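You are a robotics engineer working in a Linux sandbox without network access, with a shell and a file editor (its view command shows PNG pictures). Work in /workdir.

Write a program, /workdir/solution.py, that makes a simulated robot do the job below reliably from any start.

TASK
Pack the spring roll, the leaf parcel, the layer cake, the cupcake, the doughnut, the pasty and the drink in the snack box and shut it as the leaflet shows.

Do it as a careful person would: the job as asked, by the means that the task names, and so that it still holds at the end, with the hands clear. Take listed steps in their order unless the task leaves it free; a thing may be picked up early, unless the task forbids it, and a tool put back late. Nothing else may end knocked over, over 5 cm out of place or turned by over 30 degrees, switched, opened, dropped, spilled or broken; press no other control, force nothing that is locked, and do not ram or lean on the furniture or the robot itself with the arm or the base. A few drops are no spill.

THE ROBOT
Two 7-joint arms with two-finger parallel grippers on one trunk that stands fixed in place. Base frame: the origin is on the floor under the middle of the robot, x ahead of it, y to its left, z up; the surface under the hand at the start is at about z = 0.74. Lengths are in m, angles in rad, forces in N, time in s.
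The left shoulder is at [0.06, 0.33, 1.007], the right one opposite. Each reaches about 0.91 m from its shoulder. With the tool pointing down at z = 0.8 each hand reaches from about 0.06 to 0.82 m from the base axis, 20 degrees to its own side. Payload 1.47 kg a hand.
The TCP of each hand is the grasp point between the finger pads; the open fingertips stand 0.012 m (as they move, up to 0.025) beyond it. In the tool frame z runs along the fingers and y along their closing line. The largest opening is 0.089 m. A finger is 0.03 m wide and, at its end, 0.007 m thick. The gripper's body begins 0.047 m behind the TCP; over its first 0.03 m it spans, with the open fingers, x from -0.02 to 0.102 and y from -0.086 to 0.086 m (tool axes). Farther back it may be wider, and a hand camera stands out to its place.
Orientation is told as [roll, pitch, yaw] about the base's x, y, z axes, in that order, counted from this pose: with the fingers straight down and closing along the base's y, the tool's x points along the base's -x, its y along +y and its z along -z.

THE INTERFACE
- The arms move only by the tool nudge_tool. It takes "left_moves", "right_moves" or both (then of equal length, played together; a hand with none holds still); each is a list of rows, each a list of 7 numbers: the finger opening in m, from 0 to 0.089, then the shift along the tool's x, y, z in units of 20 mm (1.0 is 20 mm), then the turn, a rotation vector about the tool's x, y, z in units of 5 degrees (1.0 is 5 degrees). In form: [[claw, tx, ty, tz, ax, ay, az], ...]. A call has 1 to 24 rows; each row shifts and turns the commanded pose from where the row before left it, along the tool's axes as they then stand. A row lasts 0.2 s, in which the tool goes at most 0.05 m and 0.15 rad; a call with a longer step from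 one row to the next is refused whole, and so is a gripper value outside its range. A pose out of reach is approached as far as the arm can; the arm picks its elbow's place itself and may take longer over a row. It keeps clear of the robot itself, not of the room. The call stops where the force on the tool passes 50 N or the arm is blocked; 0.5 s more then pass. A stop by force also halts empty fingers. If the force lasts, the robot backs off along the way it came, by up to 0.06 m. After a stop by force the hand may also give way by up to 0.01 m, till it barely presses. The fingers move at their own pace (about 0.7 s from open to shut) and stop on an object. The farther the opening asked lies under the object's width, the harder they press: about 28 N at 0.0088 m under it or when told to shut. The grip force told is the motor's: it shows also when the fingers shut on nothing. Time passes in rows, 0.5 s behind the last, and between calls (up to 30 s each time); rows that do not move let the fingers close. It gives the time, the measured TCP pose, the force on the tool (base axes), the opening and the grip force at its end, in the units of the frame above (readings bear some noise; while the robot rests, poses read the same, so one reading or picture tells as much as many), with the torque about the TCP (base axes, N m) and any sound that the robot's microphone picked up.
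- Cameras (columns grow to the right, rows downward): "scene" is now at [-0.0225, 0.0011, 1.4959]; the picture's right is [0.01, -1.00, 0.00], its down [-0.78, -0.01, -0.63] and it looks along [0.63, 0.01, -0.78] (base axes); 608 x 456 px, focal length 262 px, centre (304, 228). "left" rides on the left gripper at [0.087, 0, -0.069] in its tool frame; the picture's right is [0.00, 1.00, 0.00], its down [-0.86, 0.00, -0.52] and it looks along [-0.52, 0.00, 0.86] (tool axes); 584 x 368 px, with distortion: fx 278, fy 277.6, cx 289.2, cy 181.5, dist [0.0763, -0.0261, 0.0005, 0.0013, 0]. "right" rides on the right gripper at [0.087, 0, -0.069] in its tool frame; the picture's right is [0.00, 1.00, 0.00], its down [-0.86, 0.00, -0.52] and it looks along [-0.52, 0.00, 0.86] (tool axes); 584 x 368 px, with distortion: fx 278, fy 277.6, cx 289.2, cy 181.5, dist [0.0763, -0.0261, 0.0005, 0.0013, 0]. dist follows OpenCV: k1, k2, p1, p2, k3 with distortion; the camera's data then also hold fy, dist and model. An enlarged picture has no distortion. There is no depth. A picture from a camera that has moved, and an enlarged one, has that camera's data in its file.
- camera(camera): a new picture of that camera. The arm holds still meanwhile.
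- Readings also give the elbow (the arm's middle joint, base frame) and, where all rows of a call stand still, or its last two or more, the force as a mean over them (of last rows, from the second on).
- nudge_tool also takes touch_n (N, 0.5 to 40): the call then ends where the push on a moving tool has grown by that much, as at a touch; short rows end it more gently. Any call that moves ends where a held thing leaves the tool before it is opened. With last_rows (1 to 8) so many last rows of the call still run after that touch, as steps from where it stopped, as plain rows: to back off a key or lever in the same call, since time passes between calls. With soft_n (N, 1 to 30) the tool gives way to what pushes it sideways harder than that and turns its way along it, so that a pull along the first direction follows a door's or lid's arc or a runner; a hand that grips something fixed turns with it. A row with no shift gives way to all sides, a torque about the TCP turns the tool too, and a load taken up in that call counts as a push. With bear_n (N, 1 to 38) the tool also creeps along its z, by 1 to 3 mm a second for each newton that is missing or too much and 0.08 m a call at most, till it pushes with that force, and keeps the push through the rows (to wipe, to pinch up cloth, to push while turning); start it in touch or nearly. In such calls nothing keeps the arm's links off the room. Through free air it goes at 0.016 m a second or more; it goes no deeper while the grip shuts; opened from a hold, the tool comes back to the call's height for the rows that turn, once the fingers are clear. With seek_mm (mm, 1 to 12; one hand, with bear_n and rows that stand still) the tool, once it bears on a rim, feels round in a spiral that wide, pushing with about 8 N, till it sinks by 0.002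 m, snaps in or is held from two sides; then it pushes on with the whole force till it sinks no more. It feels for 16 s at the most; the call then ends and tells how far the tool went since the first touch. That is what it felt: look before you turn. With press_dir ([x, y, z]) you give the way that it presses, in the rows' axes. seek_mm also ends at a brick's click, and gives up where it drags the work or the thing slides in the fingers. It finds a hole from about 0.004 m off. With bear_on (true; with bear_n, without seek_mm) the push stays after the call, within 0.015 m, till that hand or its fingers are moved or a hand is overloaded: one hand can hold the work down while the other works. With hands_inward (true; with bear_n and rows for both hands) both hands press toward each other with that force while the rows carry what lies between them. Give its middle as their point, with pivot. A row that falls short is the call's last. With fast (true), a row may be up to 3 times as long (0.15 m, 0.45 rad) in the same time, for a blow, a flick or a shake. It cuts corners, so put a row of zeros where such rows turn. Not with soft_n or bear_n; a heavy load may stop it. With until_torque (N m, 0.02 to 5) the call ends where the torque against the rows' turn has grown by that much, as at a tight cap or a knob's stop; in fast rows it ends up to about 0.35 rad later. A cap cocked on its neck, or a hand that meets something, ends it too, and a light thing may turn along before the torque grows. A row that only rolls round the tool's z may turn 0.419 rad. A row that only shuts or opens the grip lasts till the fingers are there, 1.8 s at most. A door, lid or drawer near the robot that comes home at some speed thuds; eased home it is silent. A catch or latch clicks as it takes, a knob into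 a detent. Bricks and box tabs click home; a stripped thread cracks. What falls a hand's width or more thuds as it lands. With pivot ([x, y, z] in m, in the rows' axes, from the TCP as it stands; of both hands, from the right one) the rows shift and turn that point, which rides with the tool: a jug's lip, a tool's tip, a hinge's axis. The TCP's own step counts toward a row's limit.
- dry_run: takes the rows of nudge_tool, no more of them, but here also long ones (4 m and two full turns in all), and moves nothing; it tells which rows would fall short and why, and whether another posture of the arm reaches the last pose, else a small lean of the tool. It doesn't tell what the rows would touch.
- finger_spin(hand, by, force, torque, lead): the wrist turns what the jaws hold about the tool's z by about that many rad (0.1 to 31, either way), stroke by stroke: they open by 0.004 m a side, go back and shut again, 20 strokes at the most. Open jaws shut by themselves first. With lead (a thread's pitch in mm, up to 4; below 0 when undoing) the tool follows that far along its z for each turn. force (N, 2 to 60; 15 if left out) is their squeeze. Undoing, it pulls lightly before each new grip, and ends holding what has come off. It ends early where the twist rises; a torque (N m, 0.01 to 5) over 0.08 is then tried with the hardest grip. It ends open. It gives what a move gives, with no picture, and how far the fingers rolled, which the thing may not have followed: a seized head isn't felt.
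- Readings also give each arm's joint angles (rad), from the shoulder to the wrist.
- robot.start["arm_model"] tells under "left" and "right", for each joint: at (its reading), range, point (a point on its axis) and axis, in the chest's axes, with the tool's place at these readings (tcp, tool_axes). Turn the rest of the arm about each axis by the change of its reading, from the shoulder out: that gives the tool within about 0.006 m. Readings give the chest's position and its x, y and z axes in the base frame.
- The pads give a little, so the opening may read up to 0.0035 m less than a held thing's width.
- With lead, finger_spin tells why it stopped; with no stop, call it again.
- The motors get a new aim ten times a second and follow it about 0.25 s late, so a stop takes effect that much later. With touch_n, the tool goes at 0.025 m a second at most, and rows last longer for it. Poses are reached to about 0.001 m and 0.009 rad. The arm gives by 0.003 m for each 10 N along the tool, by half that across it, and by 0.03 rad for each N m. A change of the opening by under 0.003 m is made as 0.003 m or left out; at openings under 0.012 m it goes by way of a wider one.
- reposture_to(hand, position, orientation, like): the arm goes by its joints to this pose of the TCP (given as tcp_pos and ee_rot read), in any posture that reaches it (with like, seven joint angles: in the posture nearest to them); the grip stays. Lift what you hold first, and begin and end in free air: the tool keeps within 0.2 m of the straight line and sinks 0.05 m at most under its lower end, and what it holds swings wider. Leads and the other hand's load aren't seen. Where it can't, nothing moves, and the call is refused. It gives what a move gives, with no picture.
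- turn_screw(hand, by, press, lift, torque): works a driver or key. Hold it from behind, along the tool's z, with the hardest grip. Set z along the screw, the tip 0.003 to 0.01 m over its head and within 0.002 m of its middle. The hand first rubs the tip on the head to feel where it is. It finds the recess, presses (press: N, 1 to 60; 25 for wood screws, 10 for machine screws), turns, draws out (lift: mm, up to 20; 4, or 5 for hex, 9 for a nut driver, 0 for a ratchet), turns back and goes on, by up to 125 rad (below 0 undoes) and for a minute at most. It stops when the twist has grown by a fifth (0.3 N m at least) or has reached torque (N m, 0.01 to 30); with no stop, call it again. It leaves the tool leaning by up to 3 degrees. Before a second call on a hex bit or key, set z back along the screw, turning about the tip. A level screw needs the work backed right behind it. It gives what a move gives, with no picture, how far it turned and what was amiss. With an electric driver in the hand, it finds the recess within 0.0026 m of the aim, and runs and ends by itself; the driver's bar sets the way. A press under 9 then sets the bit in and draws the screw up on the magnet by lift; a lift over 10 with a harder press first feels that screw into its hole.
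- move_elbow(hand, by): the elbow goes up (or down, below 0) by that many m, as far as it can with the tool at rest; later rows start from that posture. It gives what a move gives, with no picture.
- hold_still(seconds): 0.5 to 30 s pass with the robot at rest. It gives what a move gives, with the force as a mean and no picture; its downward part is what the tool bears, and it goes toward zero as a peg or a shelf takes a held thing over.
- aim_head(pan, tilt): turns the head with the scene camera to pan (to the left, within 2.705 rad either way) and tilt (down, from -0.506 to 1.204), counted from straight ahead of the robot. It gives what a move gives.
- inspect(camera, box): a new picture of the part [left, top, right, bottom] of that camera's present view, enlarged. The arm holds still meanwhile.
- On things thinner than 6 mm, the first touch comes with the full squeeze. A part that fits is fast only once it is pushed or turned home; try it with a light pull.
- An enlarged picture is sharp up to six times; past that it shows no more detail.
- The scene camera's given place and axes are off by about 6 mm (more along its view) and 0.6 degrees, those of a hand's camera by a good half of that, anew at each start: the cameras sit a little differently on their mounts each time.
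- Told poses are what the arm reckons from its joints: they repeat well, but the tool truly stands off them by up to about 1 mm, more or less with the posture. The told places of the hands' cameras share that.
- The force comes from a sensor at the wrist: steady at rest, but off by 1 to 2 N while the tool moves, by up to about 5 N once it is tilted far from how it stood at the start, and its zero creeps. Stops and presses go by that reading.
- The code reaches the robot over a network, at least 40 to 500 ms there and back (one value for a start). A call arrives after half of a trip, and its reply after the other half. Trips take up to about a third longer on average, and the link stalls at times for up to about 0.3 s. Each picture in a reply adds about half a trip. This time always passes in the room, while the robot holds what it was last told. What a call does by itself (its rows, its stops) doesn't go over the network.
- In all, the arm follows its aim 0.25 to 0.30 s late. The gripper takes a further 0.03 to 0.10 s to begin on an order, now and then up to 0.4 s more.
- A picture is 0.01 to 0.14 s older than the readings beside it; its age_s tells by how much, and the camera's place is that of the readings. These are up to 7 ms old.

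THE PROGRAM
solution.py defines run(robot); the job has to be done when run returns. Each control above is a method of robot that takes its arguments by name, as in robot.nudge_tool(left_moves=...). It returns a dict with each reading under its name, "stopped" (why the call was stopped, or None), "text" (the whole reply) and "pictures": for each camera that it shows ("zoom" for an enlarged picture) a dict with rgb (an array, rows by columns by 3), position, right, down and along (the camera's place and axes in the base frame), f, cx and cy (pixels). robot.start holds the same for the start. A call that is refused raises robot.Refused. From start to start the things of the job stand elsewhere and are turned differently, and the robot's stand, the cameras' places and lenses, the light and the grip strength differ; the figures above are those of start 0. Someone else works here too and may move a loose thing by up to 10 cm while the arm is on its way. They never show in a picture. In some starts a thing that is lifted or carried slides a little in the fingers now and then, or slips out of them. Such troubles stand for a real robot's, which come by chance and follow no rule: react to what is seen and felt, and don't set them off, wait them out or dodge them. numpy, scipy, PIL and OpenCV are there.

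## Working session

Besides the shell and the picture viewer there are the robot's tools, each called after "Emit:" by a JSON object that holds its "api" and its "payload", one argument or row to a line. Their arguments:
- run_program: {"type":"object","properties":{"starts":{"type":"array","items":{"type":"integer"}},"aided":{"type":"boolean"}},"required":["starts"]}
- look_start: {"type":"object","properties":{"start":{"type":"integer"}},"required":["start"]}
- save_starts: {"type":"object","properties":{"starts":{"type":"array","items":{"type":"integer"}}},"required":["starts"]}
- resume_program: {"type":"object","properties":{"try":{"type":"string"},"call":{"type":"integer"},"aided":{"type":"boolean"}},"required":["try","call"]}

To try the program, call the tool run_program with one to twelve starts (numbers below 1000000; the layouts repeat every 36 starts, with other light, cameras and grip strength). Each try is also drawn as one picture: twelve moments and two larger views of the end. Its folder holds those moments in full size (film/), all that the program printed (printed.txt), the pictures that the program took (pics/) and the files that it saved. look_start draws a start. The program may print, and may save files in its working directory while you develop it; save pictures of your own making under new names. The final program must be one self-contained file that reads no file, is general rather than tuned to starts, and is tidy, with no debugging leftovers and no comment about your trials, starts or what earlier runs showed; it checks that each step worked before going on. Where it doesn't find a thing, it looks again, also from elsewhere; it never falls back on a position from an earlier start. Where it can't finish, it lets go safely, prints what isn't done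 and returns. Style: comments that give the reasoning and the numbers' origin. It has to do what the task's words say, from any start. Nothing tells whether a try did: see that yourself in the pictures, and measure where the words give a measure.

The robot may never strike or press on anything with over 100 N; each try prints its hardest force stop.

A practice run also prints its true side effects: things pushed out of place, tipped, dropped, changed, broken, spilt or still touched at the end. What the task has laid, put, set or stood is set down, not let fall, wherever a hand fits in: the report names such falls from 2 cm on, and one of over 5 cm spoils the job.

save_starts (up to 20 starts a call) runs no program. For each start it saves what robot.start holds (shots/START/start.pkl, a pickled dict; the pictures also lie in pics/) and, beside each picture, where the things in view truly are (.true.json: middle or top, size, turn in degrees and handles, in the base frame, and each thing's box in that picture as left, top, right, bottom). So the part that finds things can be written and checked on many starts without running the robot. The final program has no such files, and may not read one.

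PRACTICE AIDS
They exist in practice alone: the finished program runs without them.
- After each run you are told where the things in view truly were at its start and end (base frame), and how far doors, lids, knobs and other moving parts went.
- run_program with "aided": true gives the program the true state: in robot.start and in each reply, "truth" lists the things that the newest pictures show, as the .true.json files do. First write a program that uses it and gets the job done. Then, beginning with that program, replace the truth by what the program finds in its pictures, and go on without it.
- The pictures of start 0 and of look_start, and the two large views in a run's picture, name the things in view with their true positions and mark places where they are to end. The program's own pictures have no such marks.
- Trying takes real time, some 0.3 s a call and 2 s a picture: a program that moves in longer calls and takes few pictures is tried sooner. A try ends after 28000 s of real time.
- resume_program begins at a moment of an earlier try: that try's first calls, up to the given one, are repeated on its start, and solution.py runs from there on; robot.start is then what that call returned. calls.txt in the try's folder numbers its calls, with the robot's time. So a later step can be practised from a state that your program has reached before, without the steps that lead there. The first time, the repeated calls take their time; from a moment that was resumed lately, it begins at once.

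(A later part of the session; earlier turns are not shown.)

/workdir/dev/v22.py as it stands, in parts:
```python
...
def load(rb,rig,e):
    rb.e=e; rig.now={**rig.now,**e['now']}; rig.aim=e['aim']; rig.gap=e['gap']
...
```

```bash
cd /workdir; cat dev/p5a_food.py; sed -n 260,315p dev/p6_pack.py
```

```text
# ---------------------------------------------------------------- finding the food
# A tint is (log red / green, log blue / green), counted from the table's own, which takes the camera's colour cast
# out. From light to shade each surface moves along a line of tints; these were read off close pictures.
# profile: of the part that has the colour, (height, how far it lies inside the food's outline) in mm.

Look = namedtuple("Look", "tints profile")
PLAIN = (-.03, .08), (.13, -.27)  # the table and the card
LOOKS = {  # the surest colours first
    "leaf parcel": Look(((-.35, -.45), (-.62, -.92)), ((2, 3), (7, 1.5), (17, 1), (21, 2.5), (24, 7))),
    "drink": Look(((-.3, .35), (-.9, .6)), ((40, 4),)),
    "layer cake": Look(((.7, .13), (1.25, .2)), ((23, 1),)),
    "spring roll": Look(((.29, -.58), (.45, -.8)), ((2, 4), (11, 1), (21, 3), (24, 9))),
    "pasty": Look(((.13, -.48), (.26, -.85)), ((7, 2), (14, 8), (21, 12))),
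    "cupcake": Look(((.2, .18), (.42, .22)), ((22, 1), (32, 3), (39, 11))),
    "doughnut": Look(((.14, .02), (.5, -.3)), ((11, 1.5), (15, 2), (19, 5.5))),
}
GRID = np.stack(np.meshgrid(*[np.arange(-64, 65) * .001] * 2), -1)  # the patch that a food is measured on

Sighting = namedtuple("Sighting", "pose match share")  # how well outline and colour agree; how much of it is in view


def tints(view):
    logs = np.log(cv2.GaussianBlur(view.rgb.astype(np.float32), (0, 0), 1) + 2)
    return logs[..., ::2] - logs[..., 1:2]


def colour_masks(view, table):
    """For each food, the pixels whose tint is nearest to its line, without specks, thin fringes and holes."""
    tint, distances = tints(view) - np.float32(table), []
    for a, b in np.float32([look.tints for look in LOOKS.values()] + [PLAIN]):
        along = np.clip((tint - a) @ (b - a) / ((b - a) @ (b - a)), 0, 1)
        distances.append(cv2.magnitude(*cv2.split(tint - a - along[..., None] * (b - a))))
    nearest, masks = np.argmin(distances, 0), {}
    cake, cupcake, doughnut = (list(LOOKS).index(name) for name in ("layer cake", "cupcake", "doughnut"))
    nearest[(view.rgb.max(2) < 12) & (nearest != doughnut)] = len(LOOKS)  # only its chocolate is ever nearly black
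    # Glare pales the cake's top to the cupcake's pink. Yet at a like brightness it has only half the blue to its red.
    _, pink = cv2.connectedComponents(cv2.morphologyEx(np.uint8(nearest == cupcake), cv2.MORPH_OPEN, np.ones((3, 3))))
    border = .015 + tint[..., 0] * (.18 + view.rgb[..., 0] / 800)
    nearest[(pink > 0) & (np.bincount(pink.ravel(), (tint[..., 1] - border).ravel()) < 0)[pink]] = cake
    for number, name in enumerate(LOOKS):
        mask = cv2.morphologyEx(np.uint8(nearest == number), cv2.MORPH_OPEN, np.ones((3, 3)))
        masks[name] = np.zeros(mask.shape, np.float32)
        for blob in cv2.findContours(mask, cv2.RETR_EXTERNAL, cv2.CHAIN_APPROX_SIMPLE)[0]:
            cv2.fillConvexPoly(masks[name], cv2.convexHull(blob), 1)
    return masks


def shows_dough(name, pose):
    """A toppled doughnut is told by its underside, which has the colours of the roll and the pasty."""
    return name == "doughnut" and not upright(pose)


def colour_hull(name, pose):
    """Points round the part of a food at this pose that has the colour."""
    food, angles = FOODS[name], (np.arange(32) + .5) * np.pi / 16
    out = np.c_[np.cos(angles), np.sin(angles)]
    core = np.sign(out) * (food.length / 2 - food.corner, food.width / 2 - food.corner)
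    points = np.concatenate([np.c_[core + (food.corner - inset) * out, np.full(len(out), height)]
                             for height, inset in np.divide(LOOKS[name].profile, 1000)])
    if shows_dough(name, pose):
        points[:, 2] = food.height - points[:, 2]
    return apply(pose, points)


def colour_of(view, masks, name, pose):
    """Right between the fingers, the edge of the hand's shadow draws a stripe of the roll's colour across the pasty."""
    both = shows_dough(name, pose) or name == "pasty" and apart(view.pose @ inverse(CAMERA) @ shift(z=.04), pose) < .035
    return np.maximum(masks["spring roll"], masks["pasty"]) if both else masks[name]


def looks_round(name, pose):
    return FOODS[name].length == FOODS[name].width and (upright(pose) or upside_down(pose))


def outside(points, corners):
    """How far the points lie outside the convex figure round the corners."""
    figure = corners[cv2.convexHull(np.float32(corners), returnPoints=False)[:, 0]]
    normals = (np.roll(figure, -1, 0) - figure)[:, ::-1] * [1, -1]
    return ((points @ normals.T - (figure * normals).sum(1)) / np.linalg.norm(normals, axis=1)).max(-1)


def fit_food(view, masks, name, guess, slabs, headings=(0,)):
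    """Lays the food's outline on the rim of its colour, near the pose guess. Where the rim runs along something
    that may hide the food, it isn't used; what the rest leaves open stays as guessed. headings: the turns
    from the guess to begin at; with none, the guess is only judged."""
    hull, mask = colour_hull(name, guess), colour_of(view, masks, name, guess)
    middle = hull.mean(0)
    patch, eye = middle + np.dstack([GRID, np.zeros(GRID.shape[:2])]), view.pose[:3, 3] - middle
    clear = view.shows(patch, slabs, grow=.002)
    colour = np.uint8(view.sample(mask, patch) > .5)
    if name == "drink":  # a lamp mirrored in its foil may cut the blue in two, by a stripe a centimetre wide
        colour = cv2.morphologyEx(colour, cv2.MORPH_CLOSE, np.ones((17, 17)))
    count, blobs, stats, _ = cv2.connectedComponentsWithStats(colour & clear)
    if count < 2:
        return Sighting(guess, 0, 0)
    colour = blobs == 1 + stats[1:, cv2.CC_STAT_AREA].argmax()
    clear &= colour | (view.sample(sum(masks.values()) - mask, patch) < .1)
    rim = colour & (cv2.erode(np.uint8(colour), None) == 0)
    rim &= cv2.erode(np.uint8(clear), np.ones((5, 5)), borderValue=0) > 0

    def move(place):
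        return shift(*place[:2]) @ turn(z=place[2])

    def figure(place):
        """The hull as the camera sees it against the patch."""
        rays = apply(move(place), hull - middle) - eye
        return eye[:2] - rays[:, :2] * eye[2] / np.minimum(rays[:, 2:], -1e-3)

    def errors(place, start):
        stay = [.2, .2, 1 if looks_round(name, guess) else .005]
        return np.r_[outside(GRID[rim], figure(place)), (place - start) * stay] / .001

    starts = [np.r_[GRID[colour].mean(0) * (len(headings) > 1), angle] for angle in headings]
    fits = [least_squares(errors, start, args=[start], loss="soft_l1", x_scale=[1, 1, 30], xtol=1e-3, max_nfev=20)
            for start in starts]
    place = min(fits, key=lambda fit: fit.cost).x if fits else np.zeros(3)
    shape = outside(GRID, figure(place)) < 0
    return Sighting(shift(*middle) @ move(place) @ shift(*-middle) @ guess,
                    (shape & colour).sum() / max(((shape & clear) | colour).sum(), 1),
                    (shape & clear).sum() / max(shape.sum(), 1))


def finger_slabs(tool, gap):
    """The pads, and the links that stand out behind them."""
    return [slab(tool @ turn(z=angle), (-.016, gap / 2 + .002, -.09), (.016, gap / 2 + wide, tip_depth(gap) - back))
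            for angle in (0, np.pi) for wide, back in ((.008, 0), (.018, .016), (.04, .05))]
    # -- doing

    def reach(self, name, options):
        """Takes an open hand over the food by one of the best options; gives that, or None."""
        for option in options[:1] + options[2:9:3]:
            gap = option.grip.gap
            self.make_way(option.hand)
            self.rig.fingers(**{option.hand: gap})
            way = np.array([pick_way(self.scene.foods[name], option.grip)])
            if self.go(option.hand, way, hand_balls(gap), self.scene.slabs(name),
                       work=self.scene.food_slabs(), least=self.least) is not None:
                return option
        return None

    def squeeze(self, hand, name, grip):
        """Closes in the least steps that the fingers take, as a fast closing dents, until they press on the food.
        One that has slipped out on lifting is held a step or two firmer."""
        width = grip.width
        for opening in np.arange(width + .009, grip.gap - .012, .006)[::-1] if grip.skew else ():
            self.rig.fingers(**{hand: opening})
        for more in (0, .0009, .0018, .003, .005, .007)[min(self.slips[name], 2):]:
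            gap = width - FOODS[name].squeeze - more
            for opening in np.arange(gap, width - more + FINGER_STEP, FINGER_STEP)[::-1]:
                self.rig.fingers(**{hand: opening})
            f0 = self.rig.now[hand + '_finger_force']  #D
            if self.rig.grips(hand):
                if more or f0 > 4 and name != 'drink': print('   gap %.1f w %.1f' % (gap * 1000, self.rig.now[hand + '_width'] * 1000), f0, self.rig.now[hand + '_finger_force'])  #D
                return True
        return False

    def pick(self, name, hand, grip):
        """From over the food, goes down in two steps with a look before each and after them, as it may be moved
        meanwhile; then lifts it. Gives the grip as it turned out, or None with the hand back up and empty."""
        rig, scene = self.rig, self.scene
        gap, top = rig.gap[hand], rig.aim[hand]
        dazzled = self.unseen is not None and apart(self.unseen, scene.foods[name]) < .006  # it was there after all
        for stage, leeway in enumerate((.025, .012, .008)):
            before, seen = scene.foods[name], name in self.eyes.look(hand)
            food = scene.foods.get(name, shift(9))
            turned = np.linalg.norm(rotvec(inverse(before) @ food))
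            if not (seen or dazzled) or apart(before, food) > leeway or turned > 20 * leeway:
                print('   moved at stage', stage, seen, apart(before, food).round(3))  #D
                break
            way = np.array(pick_way(food, grip))
            if stage < 2 and not self.plan.open_to(hand, way, hand_balls(gap), scene.slabs(name), self.least - .003):
                print('   blocked at stage', stage)  #D
                break
            if stage == 0:
                top = way[0]
                rig.glide(hand, top)
                rig.glide(hand, way[1], .02)
            elif stage == 1:
                if not rig.glide(hand, way[2], touch_n=4):
                    break
            elif self.squeeze(hand, name, grip):
                # The fingers centre it and set it square; along the pads it stays where it was seen.
```

```bash
cd /workdir; ls shots | head -50; ls shots/23 shots/23/pics; python3 - <<'E'
import json,glob
f=glob.glob('/workdir/shots/23/pics/*scene*.true.json')[0]
t=json.load(open(f))
print(type(t))
for x in (t if isinstance(t,list) else t.get('things',t)):
    print(x if not isinstance(x,str) else (x,t[x]))
E
```

```text
0
1
10
11
12
13
14
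15
16
17
18
19
2
20
21
22
23
24
25
26
27
28
29
3
30
31
32
33
34
35
4
5
6
7
8
9
shots/23:
pics
start.pkl

shots/23/pics:
000_left.json
000_left.png
000_left.true.json
000_right.json
000_right.png
000_right.true.json
000_scene.json
000_scene.png
000_scene.true.json
<class 'dict'>
{'name': 'spring roll', 'centre': [0.545, -0.262, 0.753], 'size': [0.078, 0.032, 0.026], 'yaw': -168.0, 'tilt': 0, 'foot_top_z': [0.74, 0.766], 'box': [340, 262, 359, 284]}
{'name': 'snack box inside', 'top': [0.609, -0.09, 0.742], 'size': [0.172, 0.121], 'yaw': -90.0}
{'name': 'layer cake', 'centre': [0.445, -0.043, 0.752], 'size': [0.056, 0.03, 0.024], 'yaw': -36.0, 'tilt': 0, 'foot_top_z': [0.74, 0.764], 'box': [272, 301, 292, 326]}
{'name': 'cupcake', 'centre': [0.618, 0.261, 0.759], 'size': [0.048, 0.048, 0.038], 'yaw': 25.0, 'tilt': 0, 'foot_top_z': [0.74, 0.778], 'box': [163, 273, 182, 288]}
{'name': 'doughnut', 'centre': [0.636, 0.173, 0.751], 'size': [0.054, 0.054, 0.021], 'yaw': 2.0, 'tilt': 0, 'foot_top_z': [0.74, 0.761], 'box': [195, 264, 213, 280]}
{'name': 'pasty', 'centre': [0.468, 0.166, 0.75], 'size': [0.072, 0.032, 0.021], 'yaw': 70.0, 'tilt': 0, 'foot_top_z': [0.74, 0.761], 'box': [192, 314, 219, 326]}
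{'name': 'drink', 'centre': [0.815, 0.105, 0.76], 'size': [0.055, 0.055, 0.04], 'yaw': 123.0, 'tilt': 0, 'foot_top_z': [0.74, 0.78], 'box': [217, 218, 232, 236]}
{'name': 'snack box', 'centre': [0.605, -0.09, 0.741], 'size': [0.211, 0.147, 0.002], 'yaw': -90.0, 'tilt': 0, 'foot_top_z': [0.74, 0.742], 'box': [257, 248, 329, 291]}
{'name': 'snack box left lid wing', 'centre': [0.678, 0.035, 0.886], 'handles': [[0.678, 0.062, 0.902]], 'moves': 'turns', 'axis': [0.0, 0.0, 1.0], 'pivot': [0.679, 0.008, 0.883], 'now': 0.0, 'shut_open': [90.0, 0.0], 'box': [228, 206, 255, 241]}
{'name': 'snack box tuck flap', 'centre': [0.679, -0.09, 0.988], 'handles': [[0.679, -0.09, 1.012]], 'moves': 'turns', 'axis': [0.0, -1.0, 0.0], 'pivot': [0.679, -0.09, 0.956], 'now': 0.0, 'shut_open': [90.0, 0.0], 'box': [249, 179, 316, 205]}
{'name': 'snack box left wall top', 'centre': [0.605, 0.014, 0.811], 'moves': 'turns', 'axis': [1.0, 0.0, 0.0], 'pivot': [0.605, 0.016, 0.811], 'now': 90.0, 'shut_open': [90.0, 0.0], 'box': [252, 242, 258, 278]}
{'name': 'snack box right wall top', 'centre': [0.605, -0.194, 0.811], 'moves': 'turns', 'axis': [-1.0, 0.0, 0.0], 'pivot': [0.605, -0.196, 0.811], 'now': 90.0, 'shut_open': [90.0, 0.0], 'box': [317, 233, 330, 267]}
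{'name': 'snack box left front ear', 'centre': [0.565, 0.014, 0.774], 'handles': [[0.593, 0.014, 0.771]], 'moves': 'turns', 'axis': [0.0, 0.0, -1.0], 'pivot': [0.531, 0.014, 0.776], 'now': 89.6, 'shut_open': [90.0, 0.0]}
{'name': 'snack box right lid wing', 'centre': [0.679, -0.214, 0.886], 'handles': [[0.679, -0.241, 0.902]], 'moves': 'turns', 'axis': [0.0, 0.0, -1.0], 'pivot': [0.679, -0.187, 0.883], 'now': 0.0, 'shut_open': [90.0, 0.0], 'box': [316, 198, 337, 232]}
{'name': 'snack box right front ear', 'centre': [0.565, -0.193, 0.774], 'handles': [[0.593, -0.194, 0.771]], 'moves': 'turns', 'axis': [0.0, 0.0, 1.0], 'pivot': [0.532, -0.193, 0.776], 'now': 89.6, 'shut_open': [90.0, 0.0]}
{'name': 'snack box front wall', 'centre': [0.532, -0.09, 0.776], 'moves': 'turns', 'axis': [0.0, 1.0, 0.0], 'pivot': [0.532, -0.09, 0.741], 'now': 90.0, 'shut_open': [90.0, 0.0], 'box': [257, 267, 330, 294]}
```

```bash
cd /workdir; cat > dev/bird.py <<'E'
import json,glob,numpy as np,cv2
from PIL import Image
def bird(png,js,box,yaw,z=.74):
    c=json.load(open(js)); im=np.array(Image.open(png).convert('RGB'))
    u,v=np.mgrid[.45:-.45:-.0025,.95:.2:-.0025]
    a=np.radians(yaw+90)
    P=np.dstack([box[0]+u*np.cos(a)-v*np.sin(a),box[1]+u*np.sin(a)+v*np.cos(a),np.full(u.shape,z)])-c['position']
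    d=P@c['along']
    x=P@c['right']/d*c['f']+c['cx']; y=P@c['down']/d*c['f']+c['cy']
    o=cv2.remap(im,np.float32(x),np.float32(y),cv2.INTER_CUBIC)
    for uu in (-.3,-.2,-.1,0,.1,.2,.3):
        r=int((.45-uu)/.0025); o[r,::3]=(255,0,0) if uu==-.1 else (0,0,255)
    for vv in (.3,.4,.5,.6,.7,.8):
        r=int((.95-vv)/.0025); o[::3,r]=(255,0,0) if vv==.4 else (0,0,255)
    return o
ims=[]
for n in range(0,36,2):
    t=json.load(open(f'shots/{n}/pics/000_scene.true.json'))
    t=t if isinstance(t,list) else t['things']
    b=[x for x in t if x['name']=='snack box'][0]
    ims.append(bird(f'shots/{n}/pics/000_scene.png',f'shots/{n}/pics/000_scene.json',b['centre'],b['yaw']))
ims[-1]=bird('runs/070_start95/pics/415_scene.png','runs/070_start95/pics/415_scene.json',[.605,-.09],-90)
Image.fromarray(np.vstack([np.hstack(ims[i:i+6]) for i in (0,6,12)])).save('pics/a.png')
E
python3 dev/bird.py
```

```text
(no output)
```

View /workdir/pics/a.png

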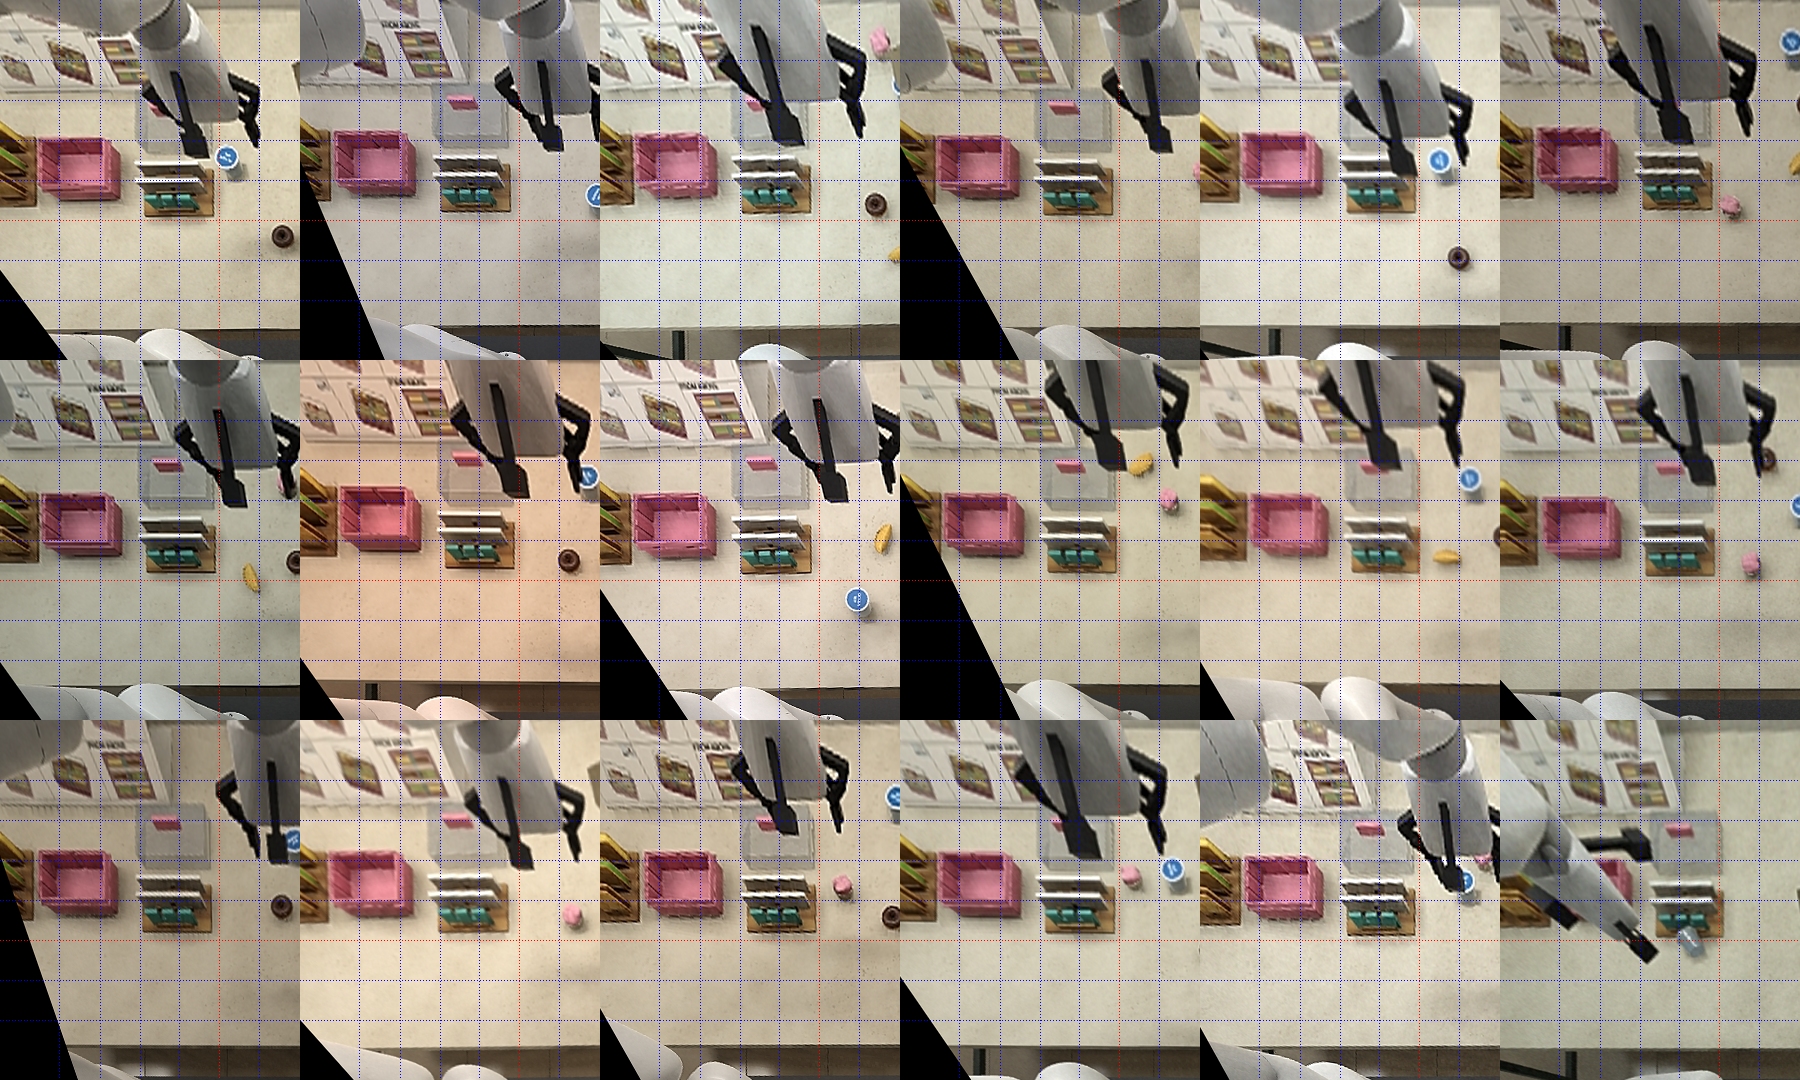

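```bash
cd /workdir/dev; cat res.py state.py mk.sh mkfinal.sh; ls; cat st.py | head -c 1500; ls e*.py; tail -n 30 e1*.py | head -80
```

```text
def resumed(robot,S):
    rig=Rig(robot); eyes=Eyes.__new__(Eyes); eyes.rig=rig; A=np.array
    eyes.scene=sc=Scene(A(S['box'])); sc.bench=A(S['bench']); sc.leaflet=A(S['leaflet']); sc.foods={k:A(v) for k,v in S['foods'].items()}; sc.folds=S['folds']
    eyes.mount={k:A(v) for k,v in S['mount'].items()}; eyes.table={k:A(v) for k,v in S['table'].items()}
    rig.call('camera',camera='scene')
    return rig,eyes
# state.py run time -> python literal of the scene at the last look before that time
from v10 import *
r,t=sys.argv[1],float(sys.argv[2]); L=[e for e in pickle.load(open(f'/workdir/runs/{r}/log.pkl','rb')) if e['now']['t']<=t+.01]; S=L[-1]['scene']
M={h:mount_of(View(loadpic(f'/workdir/runs/{r}/pics/000_{h}.png'))) for h in HANDS}; M['scene']=np.eye(4)
W={c:table_tint(View(loadpic(f'/workdir/runs/{r}/pics/000_{c}.png'),M[c]),S['bench']) for c in M}
f=lambda x:{k:f(v) for k,v in x.items()} if isinstance(x,dict) else np.round(np.array(x,float),6).tolist()
print('\nSTATE=',f(dict(S,mount=M,table=W)))
#!/bin/bash
cd /workdir/dev; cat p0_core.py p1_rig.py p2_see.py p3_things.py p4_plan.py dbg.py p5a_food.py p5_eyes.py dbg2.py p6_pack.py p7_shut.py "$@" > ../solution.py; python3 -m pyflakes ../solution.py 2>/dev/null | head; python3 -c "import ast;ast.parse(open('/workdir/solution.py').read())"
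#!/bin/bash
cd /workdir/dev; cat p_doc.py p0_core.py p1_rig.py p2_see.py p3_things.py p4_plan.py p5a_food.py p5_eyes.py p6_pack.py p7_shut.py | grep -v '#D$' | python3 -c "
import sys,re
s=sys.stdin.read(); s=re.sub(r'\n{4,}','\n\n\n',s); open('/workdir/solution.py','w').write(s)"
python3 -m pyflakes ../solution.py 2>/dev/null| head; python3 -c "import ast;ast.parse(open('/workdir/solution.py').read())"; wc -l ../solution.py; grep -n "print(" ../solution.py; awk 'length>130' ../solution.py | wc -l
all.sh
all2.sh
bak1
bak2
bird.py
data.py
dbg.py
dbg2.py
e0.py
e1.py
e10.py
e11.py
e12.py
e13.py
e14.py
e15.py
e16.py
e17.py
e18.py
e19.py
e2.py
e20.py
e21.py
e22.py
e23.py
e24.py
e25.py
e26.py
e27.py
e28.py
e29.py
e3.py
e30.py
e31.py
e32.py
e4.py
e5.py
e6.py
e7.py
e8.py
e9.py
ed.py
fake.py
final_v1.py
geo.py
kin0.py
l0.pkl
l1.pkl
lay.py
leaflets.pkl
lib0.py
lib1.py
mk.sh
mkfinal.sh
o0.pkl
o1.pkl
o1.txt
o2.txt
old2_p6.py
old2_p7.py
old_p3.py
old_p6.py
old_p7.py
p0_core.py
p1_rig.py
p2_see.py
p3_things.py
p4_plan.py
p5_eyes.py
p5_eyes_aided.py
p5a_food.py
p6_pack.py
p6a_grasps.py
p7_shut.py
p_doc.py
r_new.txt
r_old.txt
replay.py
res.py
rims.pkl
rows.pkl
samples.pkl
st.py
state.py
t1.py
t10.py
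t11.py
t12.py
t13.py
t14.py
t15.py
t16.py
t17.py
t18.py
t19.py
t2.py
t20.py
t21.py
t22.py
t23.py
t24.py
t25.py
t26.py
t27.py
t3.py
t4.py
t5.py
t6.py
t7.py
t8.py
t9.py
util.py
v1.py
v10.py
v11.py
v12.py
v13.py
v14.py
v15.py
v16.py
v17.py
v18.py
v19.py
v2.py
v20.py
v21.py
v22.py
v23.py
v24.py
v25.py
v26.py
v27.py
v28.py
v29.py
v3.py
v30.py
v31.py
v32.py
v33.py
v34.py
v4.py
v5.py
v6.py
v7.py
v8.py
v9.py

STATE= {'box': [[0.999901, 0.014097, 0.0, 0.477998], [-0.014097, 0.999901, 0.0, 0.087357], [0.0, 0.0, 1.0, 0.74], [0.0, 0.0, 0.0, 1.0]], 'bench': [[1.0, -0.0, 0.0, 0.556514], [-0.0, 1.0, 0.0, 0.008005], [0.0, 0.0, 1.0, 0.74], [0.0, 0.0, 0.0, 1.0]], 'leaflet': [[0.996915, -0.078491, 0.0, 0.713906], [0.078491, 0.996915, 0.0, -0.370082], [0.0, 0.0, 1.0, 0.74], [0.0, 0.0, 0.0, 1.0]], 'foods': {'doughnut': [[1.0, 2e-06, 0.0, 0.415006], [-2e-06, 1.0, 0.0, 0.242863], [0.0, 0.0, 1.0, 0.74], [0.0, 0.0, 0.0, 1.0]], 'layer cake': [[0.941716, 0.33641, 0.0, 0.384673], [-0.33641, 0.941716, 0.0, -0.056309], [0.0, 0.0, 1.0, 0.74], [0.0, 0.0, 0.0, 1.0]], 'cupcake': [[1.0, 1.2e-05, 0.0, 0.678935], [-1.2e-05, 1.0, 0.0, 0.165512], [0.0, 0.0, 1.0, 0.74], [0.0, 0.0, 0.0, 1.0]], 'pasty': [[0.990215, -0.139551, 0.0, 0.772028], [0.139551, 0.990215, 0.0, 0.176322], [0.0, 0.0, 1.0, 0.74], [0.0, 0.0, 0.0, 1.0]], 'leaf parcel': [[0.673571, 0.739122, 0.0, 0.615743], [-0.739122, 0.673571, 0.0, -0.291316], [0.0, 0.0, 1.0, 0.74], [0.0, 0.0, 0.0, 1.0]], 'drink': [[1.0, -7e-06, 0.0, 0.584845], [7e-06, 1.0, 0.0, 0.37052], [0.0, 0.0, 1.0, 0.74], [0.0, 0.0, 0.0, 1.0]], 'spring roll': [[0.999669, 0.025729, 0.0, 0.767169], [-0.025729, 0.999669, 0.0, -0.046695], [0.0, 0.0, 1.0, 0.74], [0.0, 0.0, 0.0, 1.0]]}, 'folds': [0.0, 0.0, 0.0], 'mount': {'left': [[0.999983, 0.005896, 0.0, 0.002941], [-0.005896, 0.999983, 0.0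, 0.00042], [0.0, 0.0, 1.0, -0.005563], [0.0, 0.0, 0.0, 1.0]], 'right': [[0.999983, -0.005896, 0.0, -0.e0.py
e1.py
e10.py
e11.py
e12.py
e13.py
e14.py
e15.py
e16.py
e17.py
e18.py
e19.py
e2.py
e20.py
e21.py
e22.py
e23.py
e24.py
e25.py
e26.py
e27.py
e28.py
e29.py
e3.py
e30.py
e31.py
e32.py
e4.py
e5.py
e6.py
e7.py
e8.py
e9.py
ed.py
==> e1.py <==
def run(robot):
    b=Bot(robot)
    b.go('right',[0.40,-0.28,1.05],ori()); b.st('right')
    b.note(robot.aim_head(pan=0.0,tilt=0.6))
    # left gripper shown broadside to the head camera
    b.go('left',[0.40,0.12,1.12],ori(yaw=-1.57)); b.st('left')
    b.go('left',[0.42,-0.06,1.16],ori(yaw=-1.57)); b.st('left')
    R=ori(yaw=-1.57,pitch=-1.57)
    b.go('right',[0.40,-0.33,1.05],ori()); b.st('right')
    b.go('left',[0.42,-0.03,1.16],R); b.st('left')
    pic=b.cam('scene')
    out=[]
    for k,roll in enumerate([0,-1.57+0.65,0.65]):
        b.go('left',R=R@rv([0,0,roll])); b.st('left')
        for w in ([0.089,0.06,0.035,0.0] if k else [0.089]):
            b.grip('left',w,4); b.st('left')
            z=b.zoom('scene',pic,b.cmd['left'][0]-0.06*b.cmd['left'][1][:,2],60)
            out.append((z,b.meas('left'),b.last['left_width']))
    pickle.dump(out,open('grip.pkl','wb'))
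    b.go('left',[0.35,0.15,1.0],ori()); b.st('left')
    b.go('left',[0.30,0.15,0.79],ori()); b.st('left')
    for w in [0.089,0.06,0.045,0.03,0.0]:
        b.go('left',[0.30,0.15,0.775],w=w,n=4)
        r=b.go('left',[0.30,0.15,0.745],step=0.002,touch_n=2); b.st('left','touch')
    print(r['text'])

==> e10.py <==

T0={'spring roll': {'name': 'spring roll', 'centre': [0.537, 0.034, 0.755], 'size': [0.078, 0.032, 0.026], 'yaw': 0.0, 'tilt': 0, 'foot_top_z': [0.742, 0.768]}, 'leaf parcel': {'name': 'leaf parcel', 'centre': [0.591, -0.114, 0.754], 'size': [0.07, 0.03, 0.025], 'yaw': 0.0, 'tilt': 0, 'foot_top_z': [0.742, 0.767]}, 'layer cake': {'name': 'layer cake', 'centre': [0.52, -0.115, 0.754], 'size': [0.056, 0.03, 0.024], 'yaw': -1.0, 'tilt': 0, 'foot_top_z': [0.742, 0.766]}, 'cupcake': {'name': 'cupcake', 'centre': [0.597, -0.07, 0.761], 'size': [0.048, 0.048, 0.038], 'yaw': 111.0, 'tilt': 0, 'foot_top_z': [0.742, 0.78]}, 'doughnut': {'name': 'doughnut', 'centre': [0.708, 0.122, 0.79], 'size': [0.054, 0.054, 0.021], 'yaw': -118.0, 'tilt': 0, 'foot_top_z': [0.78, 0.801]}, 'pasty': {'name': 'pasty', 'centre': [0.51, 0.17, 0.75], 'size': [0.072, 0.032, 0.021], 'yaw': -20.0, 'tilt': 0, 'foot_top_z': [0.74, 0.761]}, 'drink': {'name': 'drink', 'centre': [0.748, 0.289, 0.76], 'size': [0.055, 0.055, 0.04], 'yaw': 67.0, 'tilt': 0, 'foot_top_z': [0.74, 0.78]}, 'snack box': {'name': 'snack box', 'centre': [0.555, -0.04, 0.741], 'size': [0.211, 0.147, 0.002], 'yaw': -90.0, 'tilt': 0, 'foot_top_z': [0.74, 0.742]}}
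def run(robot):
    rig=Rig(robot); TRUTH.update(T0); rig.gap={'left':.0495,'right':0.016}
    eyes=Eyes.__new__(Eyes); eyes.rig=rig; eyes.scene=Scene(shift(.555,-.04,TABLE)); eyes.take(); eyes.scene.leaflet=np.array([[0.9859450374159523, -0.16706999489691987, 0.0, 0.706924669782949], [0.16706999489691984, 0.9859450374159523, 0.0, -0.38951348082074533], [0.0, 0.0, 1.0, 0.74], [0.0, 0.0, 0.0, 1.0]])
    P=Packer(rig,eyes); name='doughnut'; sc=P.scene
    grip=min(grips(FOODS[name]),key=lambda g:np.abs((sc.foods[name]@g.pose-rig.aim['left'])[:3,:3]).sum())
    sw=Rig.swing
    def swing(self,hand,q,*a):
        a0=self.joints(hand); r=sw(self,hand,q,*a); print(r,'from',a0,'to',q.round(3),'err',(self.joints(hand)-q).round(2),self.now['text'][:150]); angs(rig,'')
        return r
    Rig.swing=swing
    ways=np.array([P.put_way(P.spot(sc,name)@turn(z=-grip.yaw)@grip.pose)])
    P.go('left',ways,holding(grip),sc.slabs(name),0,food_balls(FOODS[name],inverse(grip.pose)))

==> e11.py <==

def resumed(robot):
    rig=Rig(robot); rig.call('camera',camera='scene')
    eyes=Eyes.__new__(Eyes); eyes.rig=rig; eyes.scene=Scene(shift(.555,-.04,TABLE)); eyes.take(); eyes.log=[]; eyes.mount={k:np.eye(4) for k in HANDS+('scene',)}
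    eyes.scene.leaflet=np.array([[0.9856, -0.1688, 0.0, 0.7071], [0.1688, 0.9856, 0.0, -0.3895], [0.0, 0.0, 1.0, 0.74], [0.0, 0.0, 0.0, 1.0]])
    return rig,eyes
def run(robot):
    rig,eyes=resumed(robot); S=Shutter(rig,eyes)
    S.fold_wings(); S.tuck_flap('left')
    rig.call('hold_still',seconds=10); angs(rig,'end')

==> e12.py <==

def run(robot):
    rig=Rig(robot); eyes=Eyes(rig); P=Packer(rig,eyes); S=Shutter(rig,eyes)
    P.survey()
    try:
        for n in FOODS: P.pack(n)
        for _ in range(2):
            if apart(P.scene.box,P.scene.bench)>.03: P.slide_box(P.scene.bench)
        for h in HANDS: P.make_way(h)
        S.fold_wings(); S.tuck_flap()
    except Stuck as e: print('STUCK',e)
    for h in HANDS: P.make_way(h)
    eyes.look('scene')

==> e13.py <==

def run(robot):
    rig=Rig(robot); h='left'
    def g(x):
        rig.play({h:[(rig.aim[h],x/1000)]}); a=(rig.now[h+'_width']*1e3,rig.now[h+'_finger_force'],rig.now['t']); 
        return a
    def test(x,step):
        g(40)
        t0=rig.now['t']
```

```bash
cd /workdir/dev; cat p_doc.py p0_core.py p1_rig.py
```

```text
"""Packs seven snacks in a card box, and shuts it as its leaflet shows: wings and tuck flap inside the walls.

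The box and the leaflet are found by their edges, the foods by their colours; every picture that is taken corrects
the scene, so a thing that someone moves, or that slips from the fingers, is found and taken anew. The soft foods are
held with 1 to 3 N (they dent from 7). Each is set down in the middle of the box, where the gripper fits, and pushed
from there to its place. Where the open lid stands in the way of a food, the box is slid aside and later back. Then
both hands fold the wings in, and one holds the box while the other tucks the flap and lowers the lid.
Lengths are in m, angles in rad, forces in N.
"""
from collections import namedtuple
from copy import copy
from itertools import chain, islice, product

import cv2
import numpy as np
from scipy.optimize import least_squares
from scipy.spatial.transform import Rotation

DEG = np.pi / 180
HANDS = ("left", "right")
SIDE = {"left": 1, "right": -1}
OTHER = {"left": "right", "right": "left"}
TABLE = 0.74
FINGER_STEP = .0032  # just over the least change of the opening that the gripper makes


# ---------------------------------------------------------------- poses (4 x 4 matrices, stackable)

def shift(x=0.0, y=0.0, z=0.0):
    T = np.eye(4)
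    T[:3, 3] = x, y, z
    return T


def turn(x=0.0, y=0.0, z=0.0):
    """A turn by this rotation vector."""
    T = np.eye(4)
    T[:3, :3] = Rotation.from_rotvec([x, y, z]).as_matrix()
    return T


def inverse(T):
    return np.linalg.inv(T)


def apply(T, points):
    return np.asarray(points) @ np.swapaxes(T[..., :3, :3], -1, -2) + T[..., None, :3, 3]


def rotvec(T):
    return Rotation.from_matrix(T[..., :3, :3]).as_rotvec()


def blend(A, B, s):
    """The pose at share s of the straight way from A to B."""
    T = A @ turn(*s * rotvec(inverse(A) @ B))
    T[:3, 3] = A[:3, 3] + s * (B[:3, 3] - A[:3, 3])
    return T


def heading(T):
    return np.arctan2(T[1, 0], T[0, 0])


def apart(A, B):
    return np.linalg.norm(A[:3, 3] - B[:3, 3])


def upright(T):
    return T[2, 2] > .9


def upside_down(T):
    return T[2, 2] < -.9


def wrap(angle, period=2 * np.pi):
    return (angle + period / 2) % period - period / 2


DOWN = np.diag([-1.0, 1.0, -1.0, 1.0])  # fingers down, closing along y, camera toward the robot
CAMERA = shift(.087, 0, -.0693) @ turn(y=-np.arcsin(.5165)) @ turn(z=90 * DEG)  # in tool axes, as the task gives it


# ---------------------------------------------------------------- the robot's shape and joints

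def tip_depth(gap):
    """How far the fingertips stand beyond the TCP: the fingers swing on links."""
    return np.interp(gap, [0, .03, .045, .06, .075, .089], [.024, .0248, .0233, .0208, .017, .012])


def hand_balls(gap):
    """Balls (x, y, z, radius; tool axes) that fill the gripper at this opening."""
    h, t = gap / 2, tip_depth(gap)
    a = np.interp(gap, [0, .03, .045, .06, .075, .089], [.85, .585, .45, .305, .155, 0])  # the links' swing
    knuckle = .035 + .053 * np.cos(a) - .021 * np.sin(a), -.091 + .053 * np.sin(a) + .021 * np.cos(a)
    quarter = [(x, h + .0035, t - d, .0035) for x in (.004, .0125) for d in (.0035, .012)]
    quarter += [(.0125, h + .0035, t - .024, .0035), (.005, h + .007, t - .016, .007), (.009, h + .009, t - .032, .007),
                (.009, h + .011, t - .046, .007), (.008, h + .026, t - .061, .007), (.006, *knuckle, .008),
                (.006, (h + .026 + knuckle[0]) / 2, (t - .061 + knuckle[1]) / 2, .007),
                (.009, .031, -.068, .022), (.009, .031, -.115, .024)]
    balls = [(i * x, j * y, z, r) for x, y, z, r in quarter for i in (1, -1) for j in (1, -1)]
    balls += [(0, 0, -.077, .031), (.094, 0, -.084, .02), (.062, 0, -.11, .016), (-.04, 0, -.103, .025),
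              (0, 0, -.16, .045), (0, 0, -.21, .047)]
    return np.array(balls)


class Arm:
    """One arm's joints as robot.start tells them. All methods take stacks of postures."""

    def __init__(self, model, chest, side):
        self.side = side
        self.at = np.array(model["at"])
        self.low, self.high = np.array(model["range"]).T
        self.point = np.array(model["point"]) + chest
        self.axis = np.array(model["axis"]) / np.linalg.norm(model["axis"], axis=1)[:, None]
        self.tool0 = shift(*(np.array(model["tcp"]) + chest))
        self.tool0[:3, :3] = Rotation.from_matrix(np.transpose(model["tool_axes"])).as_matrix()
        self.twist = np.zeros((7, 4, 4))
        for S, p, a in zip(self.twist, self.point, self.axis):
            S[:3, :3], S[:3, 3] = np.cross(np.eye(3), a), np.cross(p, a)
        # Balls (link, centre, radius) along the upper arm, round the elbow and along the forearm.
        P, A = self.point, self.axis
        along = A[4] * np.sign(A[4] @ (P[4] - P[3]))
        self.balls = [(2, P[1] + s * (P[2] - P[1]), .06) for s in (.5, .8)]
        self.balls += [(3, P[3] + s * A[3], .055) for s in (-.065, 0, .065)]
        self.balls += [(4, P[4] - s * along, .05) for s in (0, .06, .12, .18, .24, .3)]
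        self.balls += [(4, P[4] - s * along + b * A[5], .045) for s in (0, .07) for b in (-.05, .05)]
        self.balls += [(5, P[6] - .1 * self.tool0[:3, 2], .052)]

    def links(self, q):
        angle = (q - self.at)[..., None, None]
        T = np.eye(4) + np.sin(angle) * self.twist + (1 - np.cos(angle)) * (self.twist @ self.twist)
        for i in range(1, 7):
            T[..., i, :, :] = T[..., i - 1, :, :] @ T[..., i, :, :]
        return T

    def tool(self, q):
        return self.links(q)[..., 6, :, :] @ self.tool0

    def follow(self, q, goal, steps=4, free=np.ones(7)):
        """Least joint motion from q to the tool pose goal, as the robot's own rows move.
        Gives the postures and whether each is on its goal and well inside the joints' ranges."""
        q = np.array(np.broadcast_to(q, goal.shape[:-2] + (7,)))
        for step in range(steps + 1):
            L = self.links(q)
            T = L[..., 6, :, :] @ self.tool0
            error = np.concatenate([goal[..., :3, 3] - T[..., :3, 3],
                                    rotvec(goal[..., :3, :3] @ np.swapaxes(T[..., :3, :3], -1, -2))], -1)
            if step == steps:
                break
            A = np.einsum("...kij,kj->...ki", L[..., :3, :3], self.axis)
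            P = np.einsum("...kij,kj->...ki", L[..., :3, :3], self.point) + L[..., :3, 3]
            J = np.concatenate([np.cross(A, T[..., None, :3, 3] - P), A], -1) * free[:, None]
            dq = (J @ np.linalg.solve(np.swapaxes(J, -1, -2) @ J + 1e-5 * np.eye(6), error[..., None]))[..., 0]
            q += dq / np.maximum(1, np.abs(dq).max(-1, keepdims=True) / .5)
        return q, np.abs(error).max(-1) < 1e-3

    def sound(self, q):
        """Inside the joints' ranges, and the elbow bent enough that the tool can still go any way."""
        return (np.minimum(q - self.low, self.high - q).min(-1) > .06) & (q[..., 3] > .72)

    def solve(self, goal, swivel):
        """Elbow-up postures for a stack of tool poses, with the third joint (the elbow's swivel) as given."""
        wrist = goal[:, :3, 3] - .247 * goal[:, :3, 2] - self.point[0]
        q = np.tile([0, .2, 0, 1.9, 0, 1.1, 0], (len(goal), 1))
        q[:, 0], q[:, 2] = np.arctan2(wrist[:, 1], wrist[:, 0]) * self.axis[0, 2], swivel
        free = np.array([1, 1, 0, 1, 1, 1, 1.])
        for _ in range(2):  # the last joint only rolls the tool: set it first, so that the wrist needn't flip
            rest = inverse(self.tool(q)) @ goal
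            q[:, 6] += np.arctan2(rest[:, 1, 0] - rest[:, 0, 1], rest[:, 0, 0] + rest[:, 1, 1]) \
                * np.sign(self.axis[6] @ self.tool0[:3, 2])
            q, there = self.follow(q, goal, 6, free)
        q[:, [4, 6]] = wrap(q[:, [4, 6]])
        return q, there & self.sound(q)

    def shape(self, q, hand):
        """Centres and radii of the arm's balls and of hand (balls in tool axes)."""
        L = self.links(q)
        arm = [apply(L[..., link, :, :], [centre]) for link, centre, _ in self.balls]
        centres = np.concatenate(arm + [apply(L[..., 6, :, :] @ self.tool0, hand[:, :3])], -2)
        return centres, np.r_[[b[2] for b in self.balls], hand[:, 3]]


class Rig:
    """The robot's calls, in terms of poses."""

    def __init__(self, robot):
        self.robot, self.now = robot, robot.start
        chest = np.array(robot.start["chest position"])
        self.arm = {h: Arm(robot.start["arm_model"][h], chest, SIDE[h]) for h in HANDS}
        self.aim = {h: self.pose(h) for h in HANDS}  # rows count from the commanded pose
        self.gap = {h: min(self.now[h + "_width"], .089) for h in HANDS}

    def pose(self, hand):
        T = shift(*self.now[hand + "_tcp_pos"])
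        T[:3, :3] = Rotation.from_euler("xyz", self.now[hand + "_ee_rot"]).as_matrix()
        return T @ DOWN

    def joints(self, hand):
        return np.array(self.now[hand + "_joint angles"])

    def call(self, name, **arguments):
        reply = getattr(self.robot, name)(**arguments)
        self.now = {**self.now, **reply}
        return reply

    def arrived(self, reply, goals):
        """Books the commanded poses after a move and tells whether it ran to its end."""
        done = not reply["stopped"] and "out of reach" not in reply["text"]
        for hand, goal in goals.items():
            self.aim[hand] = goal if done else self.pose(hand)
        return done

    def play(self, ways, **options):
        """ways: for each hand a list of (pose, opening), one a row."""
        for first in range(0, max(map(len, ways.values())), 24):
            moves, goals = {}, {}
            for hand, way in ways.items():
                rows, goals[hand] = [], self.aim[hand]
                for T, gap in way[first:first + 24]:
                    step = inverse(goals[hand]) @ T
                    rows.append([float(v) for v in (gap, *step[:3, 3] / .02, *rotvec(step) / (5 * DEG))])
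                    goals[hand], self.gap[hand] = T, gap
                moves[hand + "_moves"] = rows
            if not self.arrived(self.call("nudge_tool", **moves, **options), goals):
                return False
        return True

    def line(self, start, goal, gap, step=.025):
        """Rows of a straight move; step is the way a row (0.2 s)."""
        count = max(np.linalg.norm(goal[:3, 3] - start[:3, 3]) / step,
                    np.linalg.norm(rotvec(inverse(start) @ goal)) / .12, 1)
        return [(blend(start, goal, s), gap) for s in np.linspace(0, 1, int(np.ceil(count)) + 1)[1:]]

    def follow(self, ways, **options):
        """Plays the rows to their end. A light hold flickers, and the call then ends as if the thing were lost:
        the move goes on from the nearest row, and the next picture tells whether it is."""
        for _ in range(6):
            done = self.play(ways, **options)
            if done or "left the tool" not in self.now["text"]:
                break
            off = [[np.linalg.norm((T - self.aim[hand]) * [.1, .1, .1, 1]) for T, _ in way] for hand, way in ways.items()]
            ways = {hand: way[np.sum(off, 0).argmin():] for hand, way in ways.items()}
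        return done

    def glide(self, hand, goal, step=.025, **options):
        return self.follow({hand: self.line(self.aim[hand], goal, self.gap[hand], step)}, **options)

    def fingers(self, **gaps):
        """Sets the openings. A call that tells of a loosened hold ends early, so it is given once more."""
        return any(self.play({h: [(self.aim[h], float(np.clip(gap, 0, .089)))] for h, gap in gaps.items()})
                   for _ in range(2))

    def grips(self, hand):
        """Whether the fingers press on something. In free air they read 0.3 N at most; single readings jump about."""
        return np.median([self.call("hold_still", seconds=.5)[hand + "_finger_force"] for _ in range(3)]) > .55

    def empty(self, hand):
        """A light hold reads much like none, so the fingers try one step further before they count as empty."""
        if self.grips(hand):
            return False
        self.fingers(**{hand: self.gap[hand] - FINGER_STEP})
        return not self.grips(hand)

    def bears(self, hand):
        """The upward force on the resting hand."""
        return self.call("hold_still", seconds=.5)[hand + "_force"][2]

    def swing(self, hand, q, goal=None, halvings=2):
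        """Goes by the joints to posture q; goal is its exact tool pose. A long way that is refused is halved."""
        goal = self.arm[hand].tool(q) if goal is None else goal
        angles = Rotation.from_matrix((goal @ DOWN)[:3, :3]).as_euler("xyz")
        try:
            reply = self.call("reposture_to", hand=hand, position=goal[:3, 3].tolist(),
                              orientation=angles.tolist(), like=q.tolist())
        except self.robot.Refused:
            return halvings > 0 and self.swing(hand, (self.joints(hand) + q) / 2, None, halvings - 1) \
                and self.swing(hand, q, goal, halvings - 1)
        return self.arrived(reply, {hand: goal})
```

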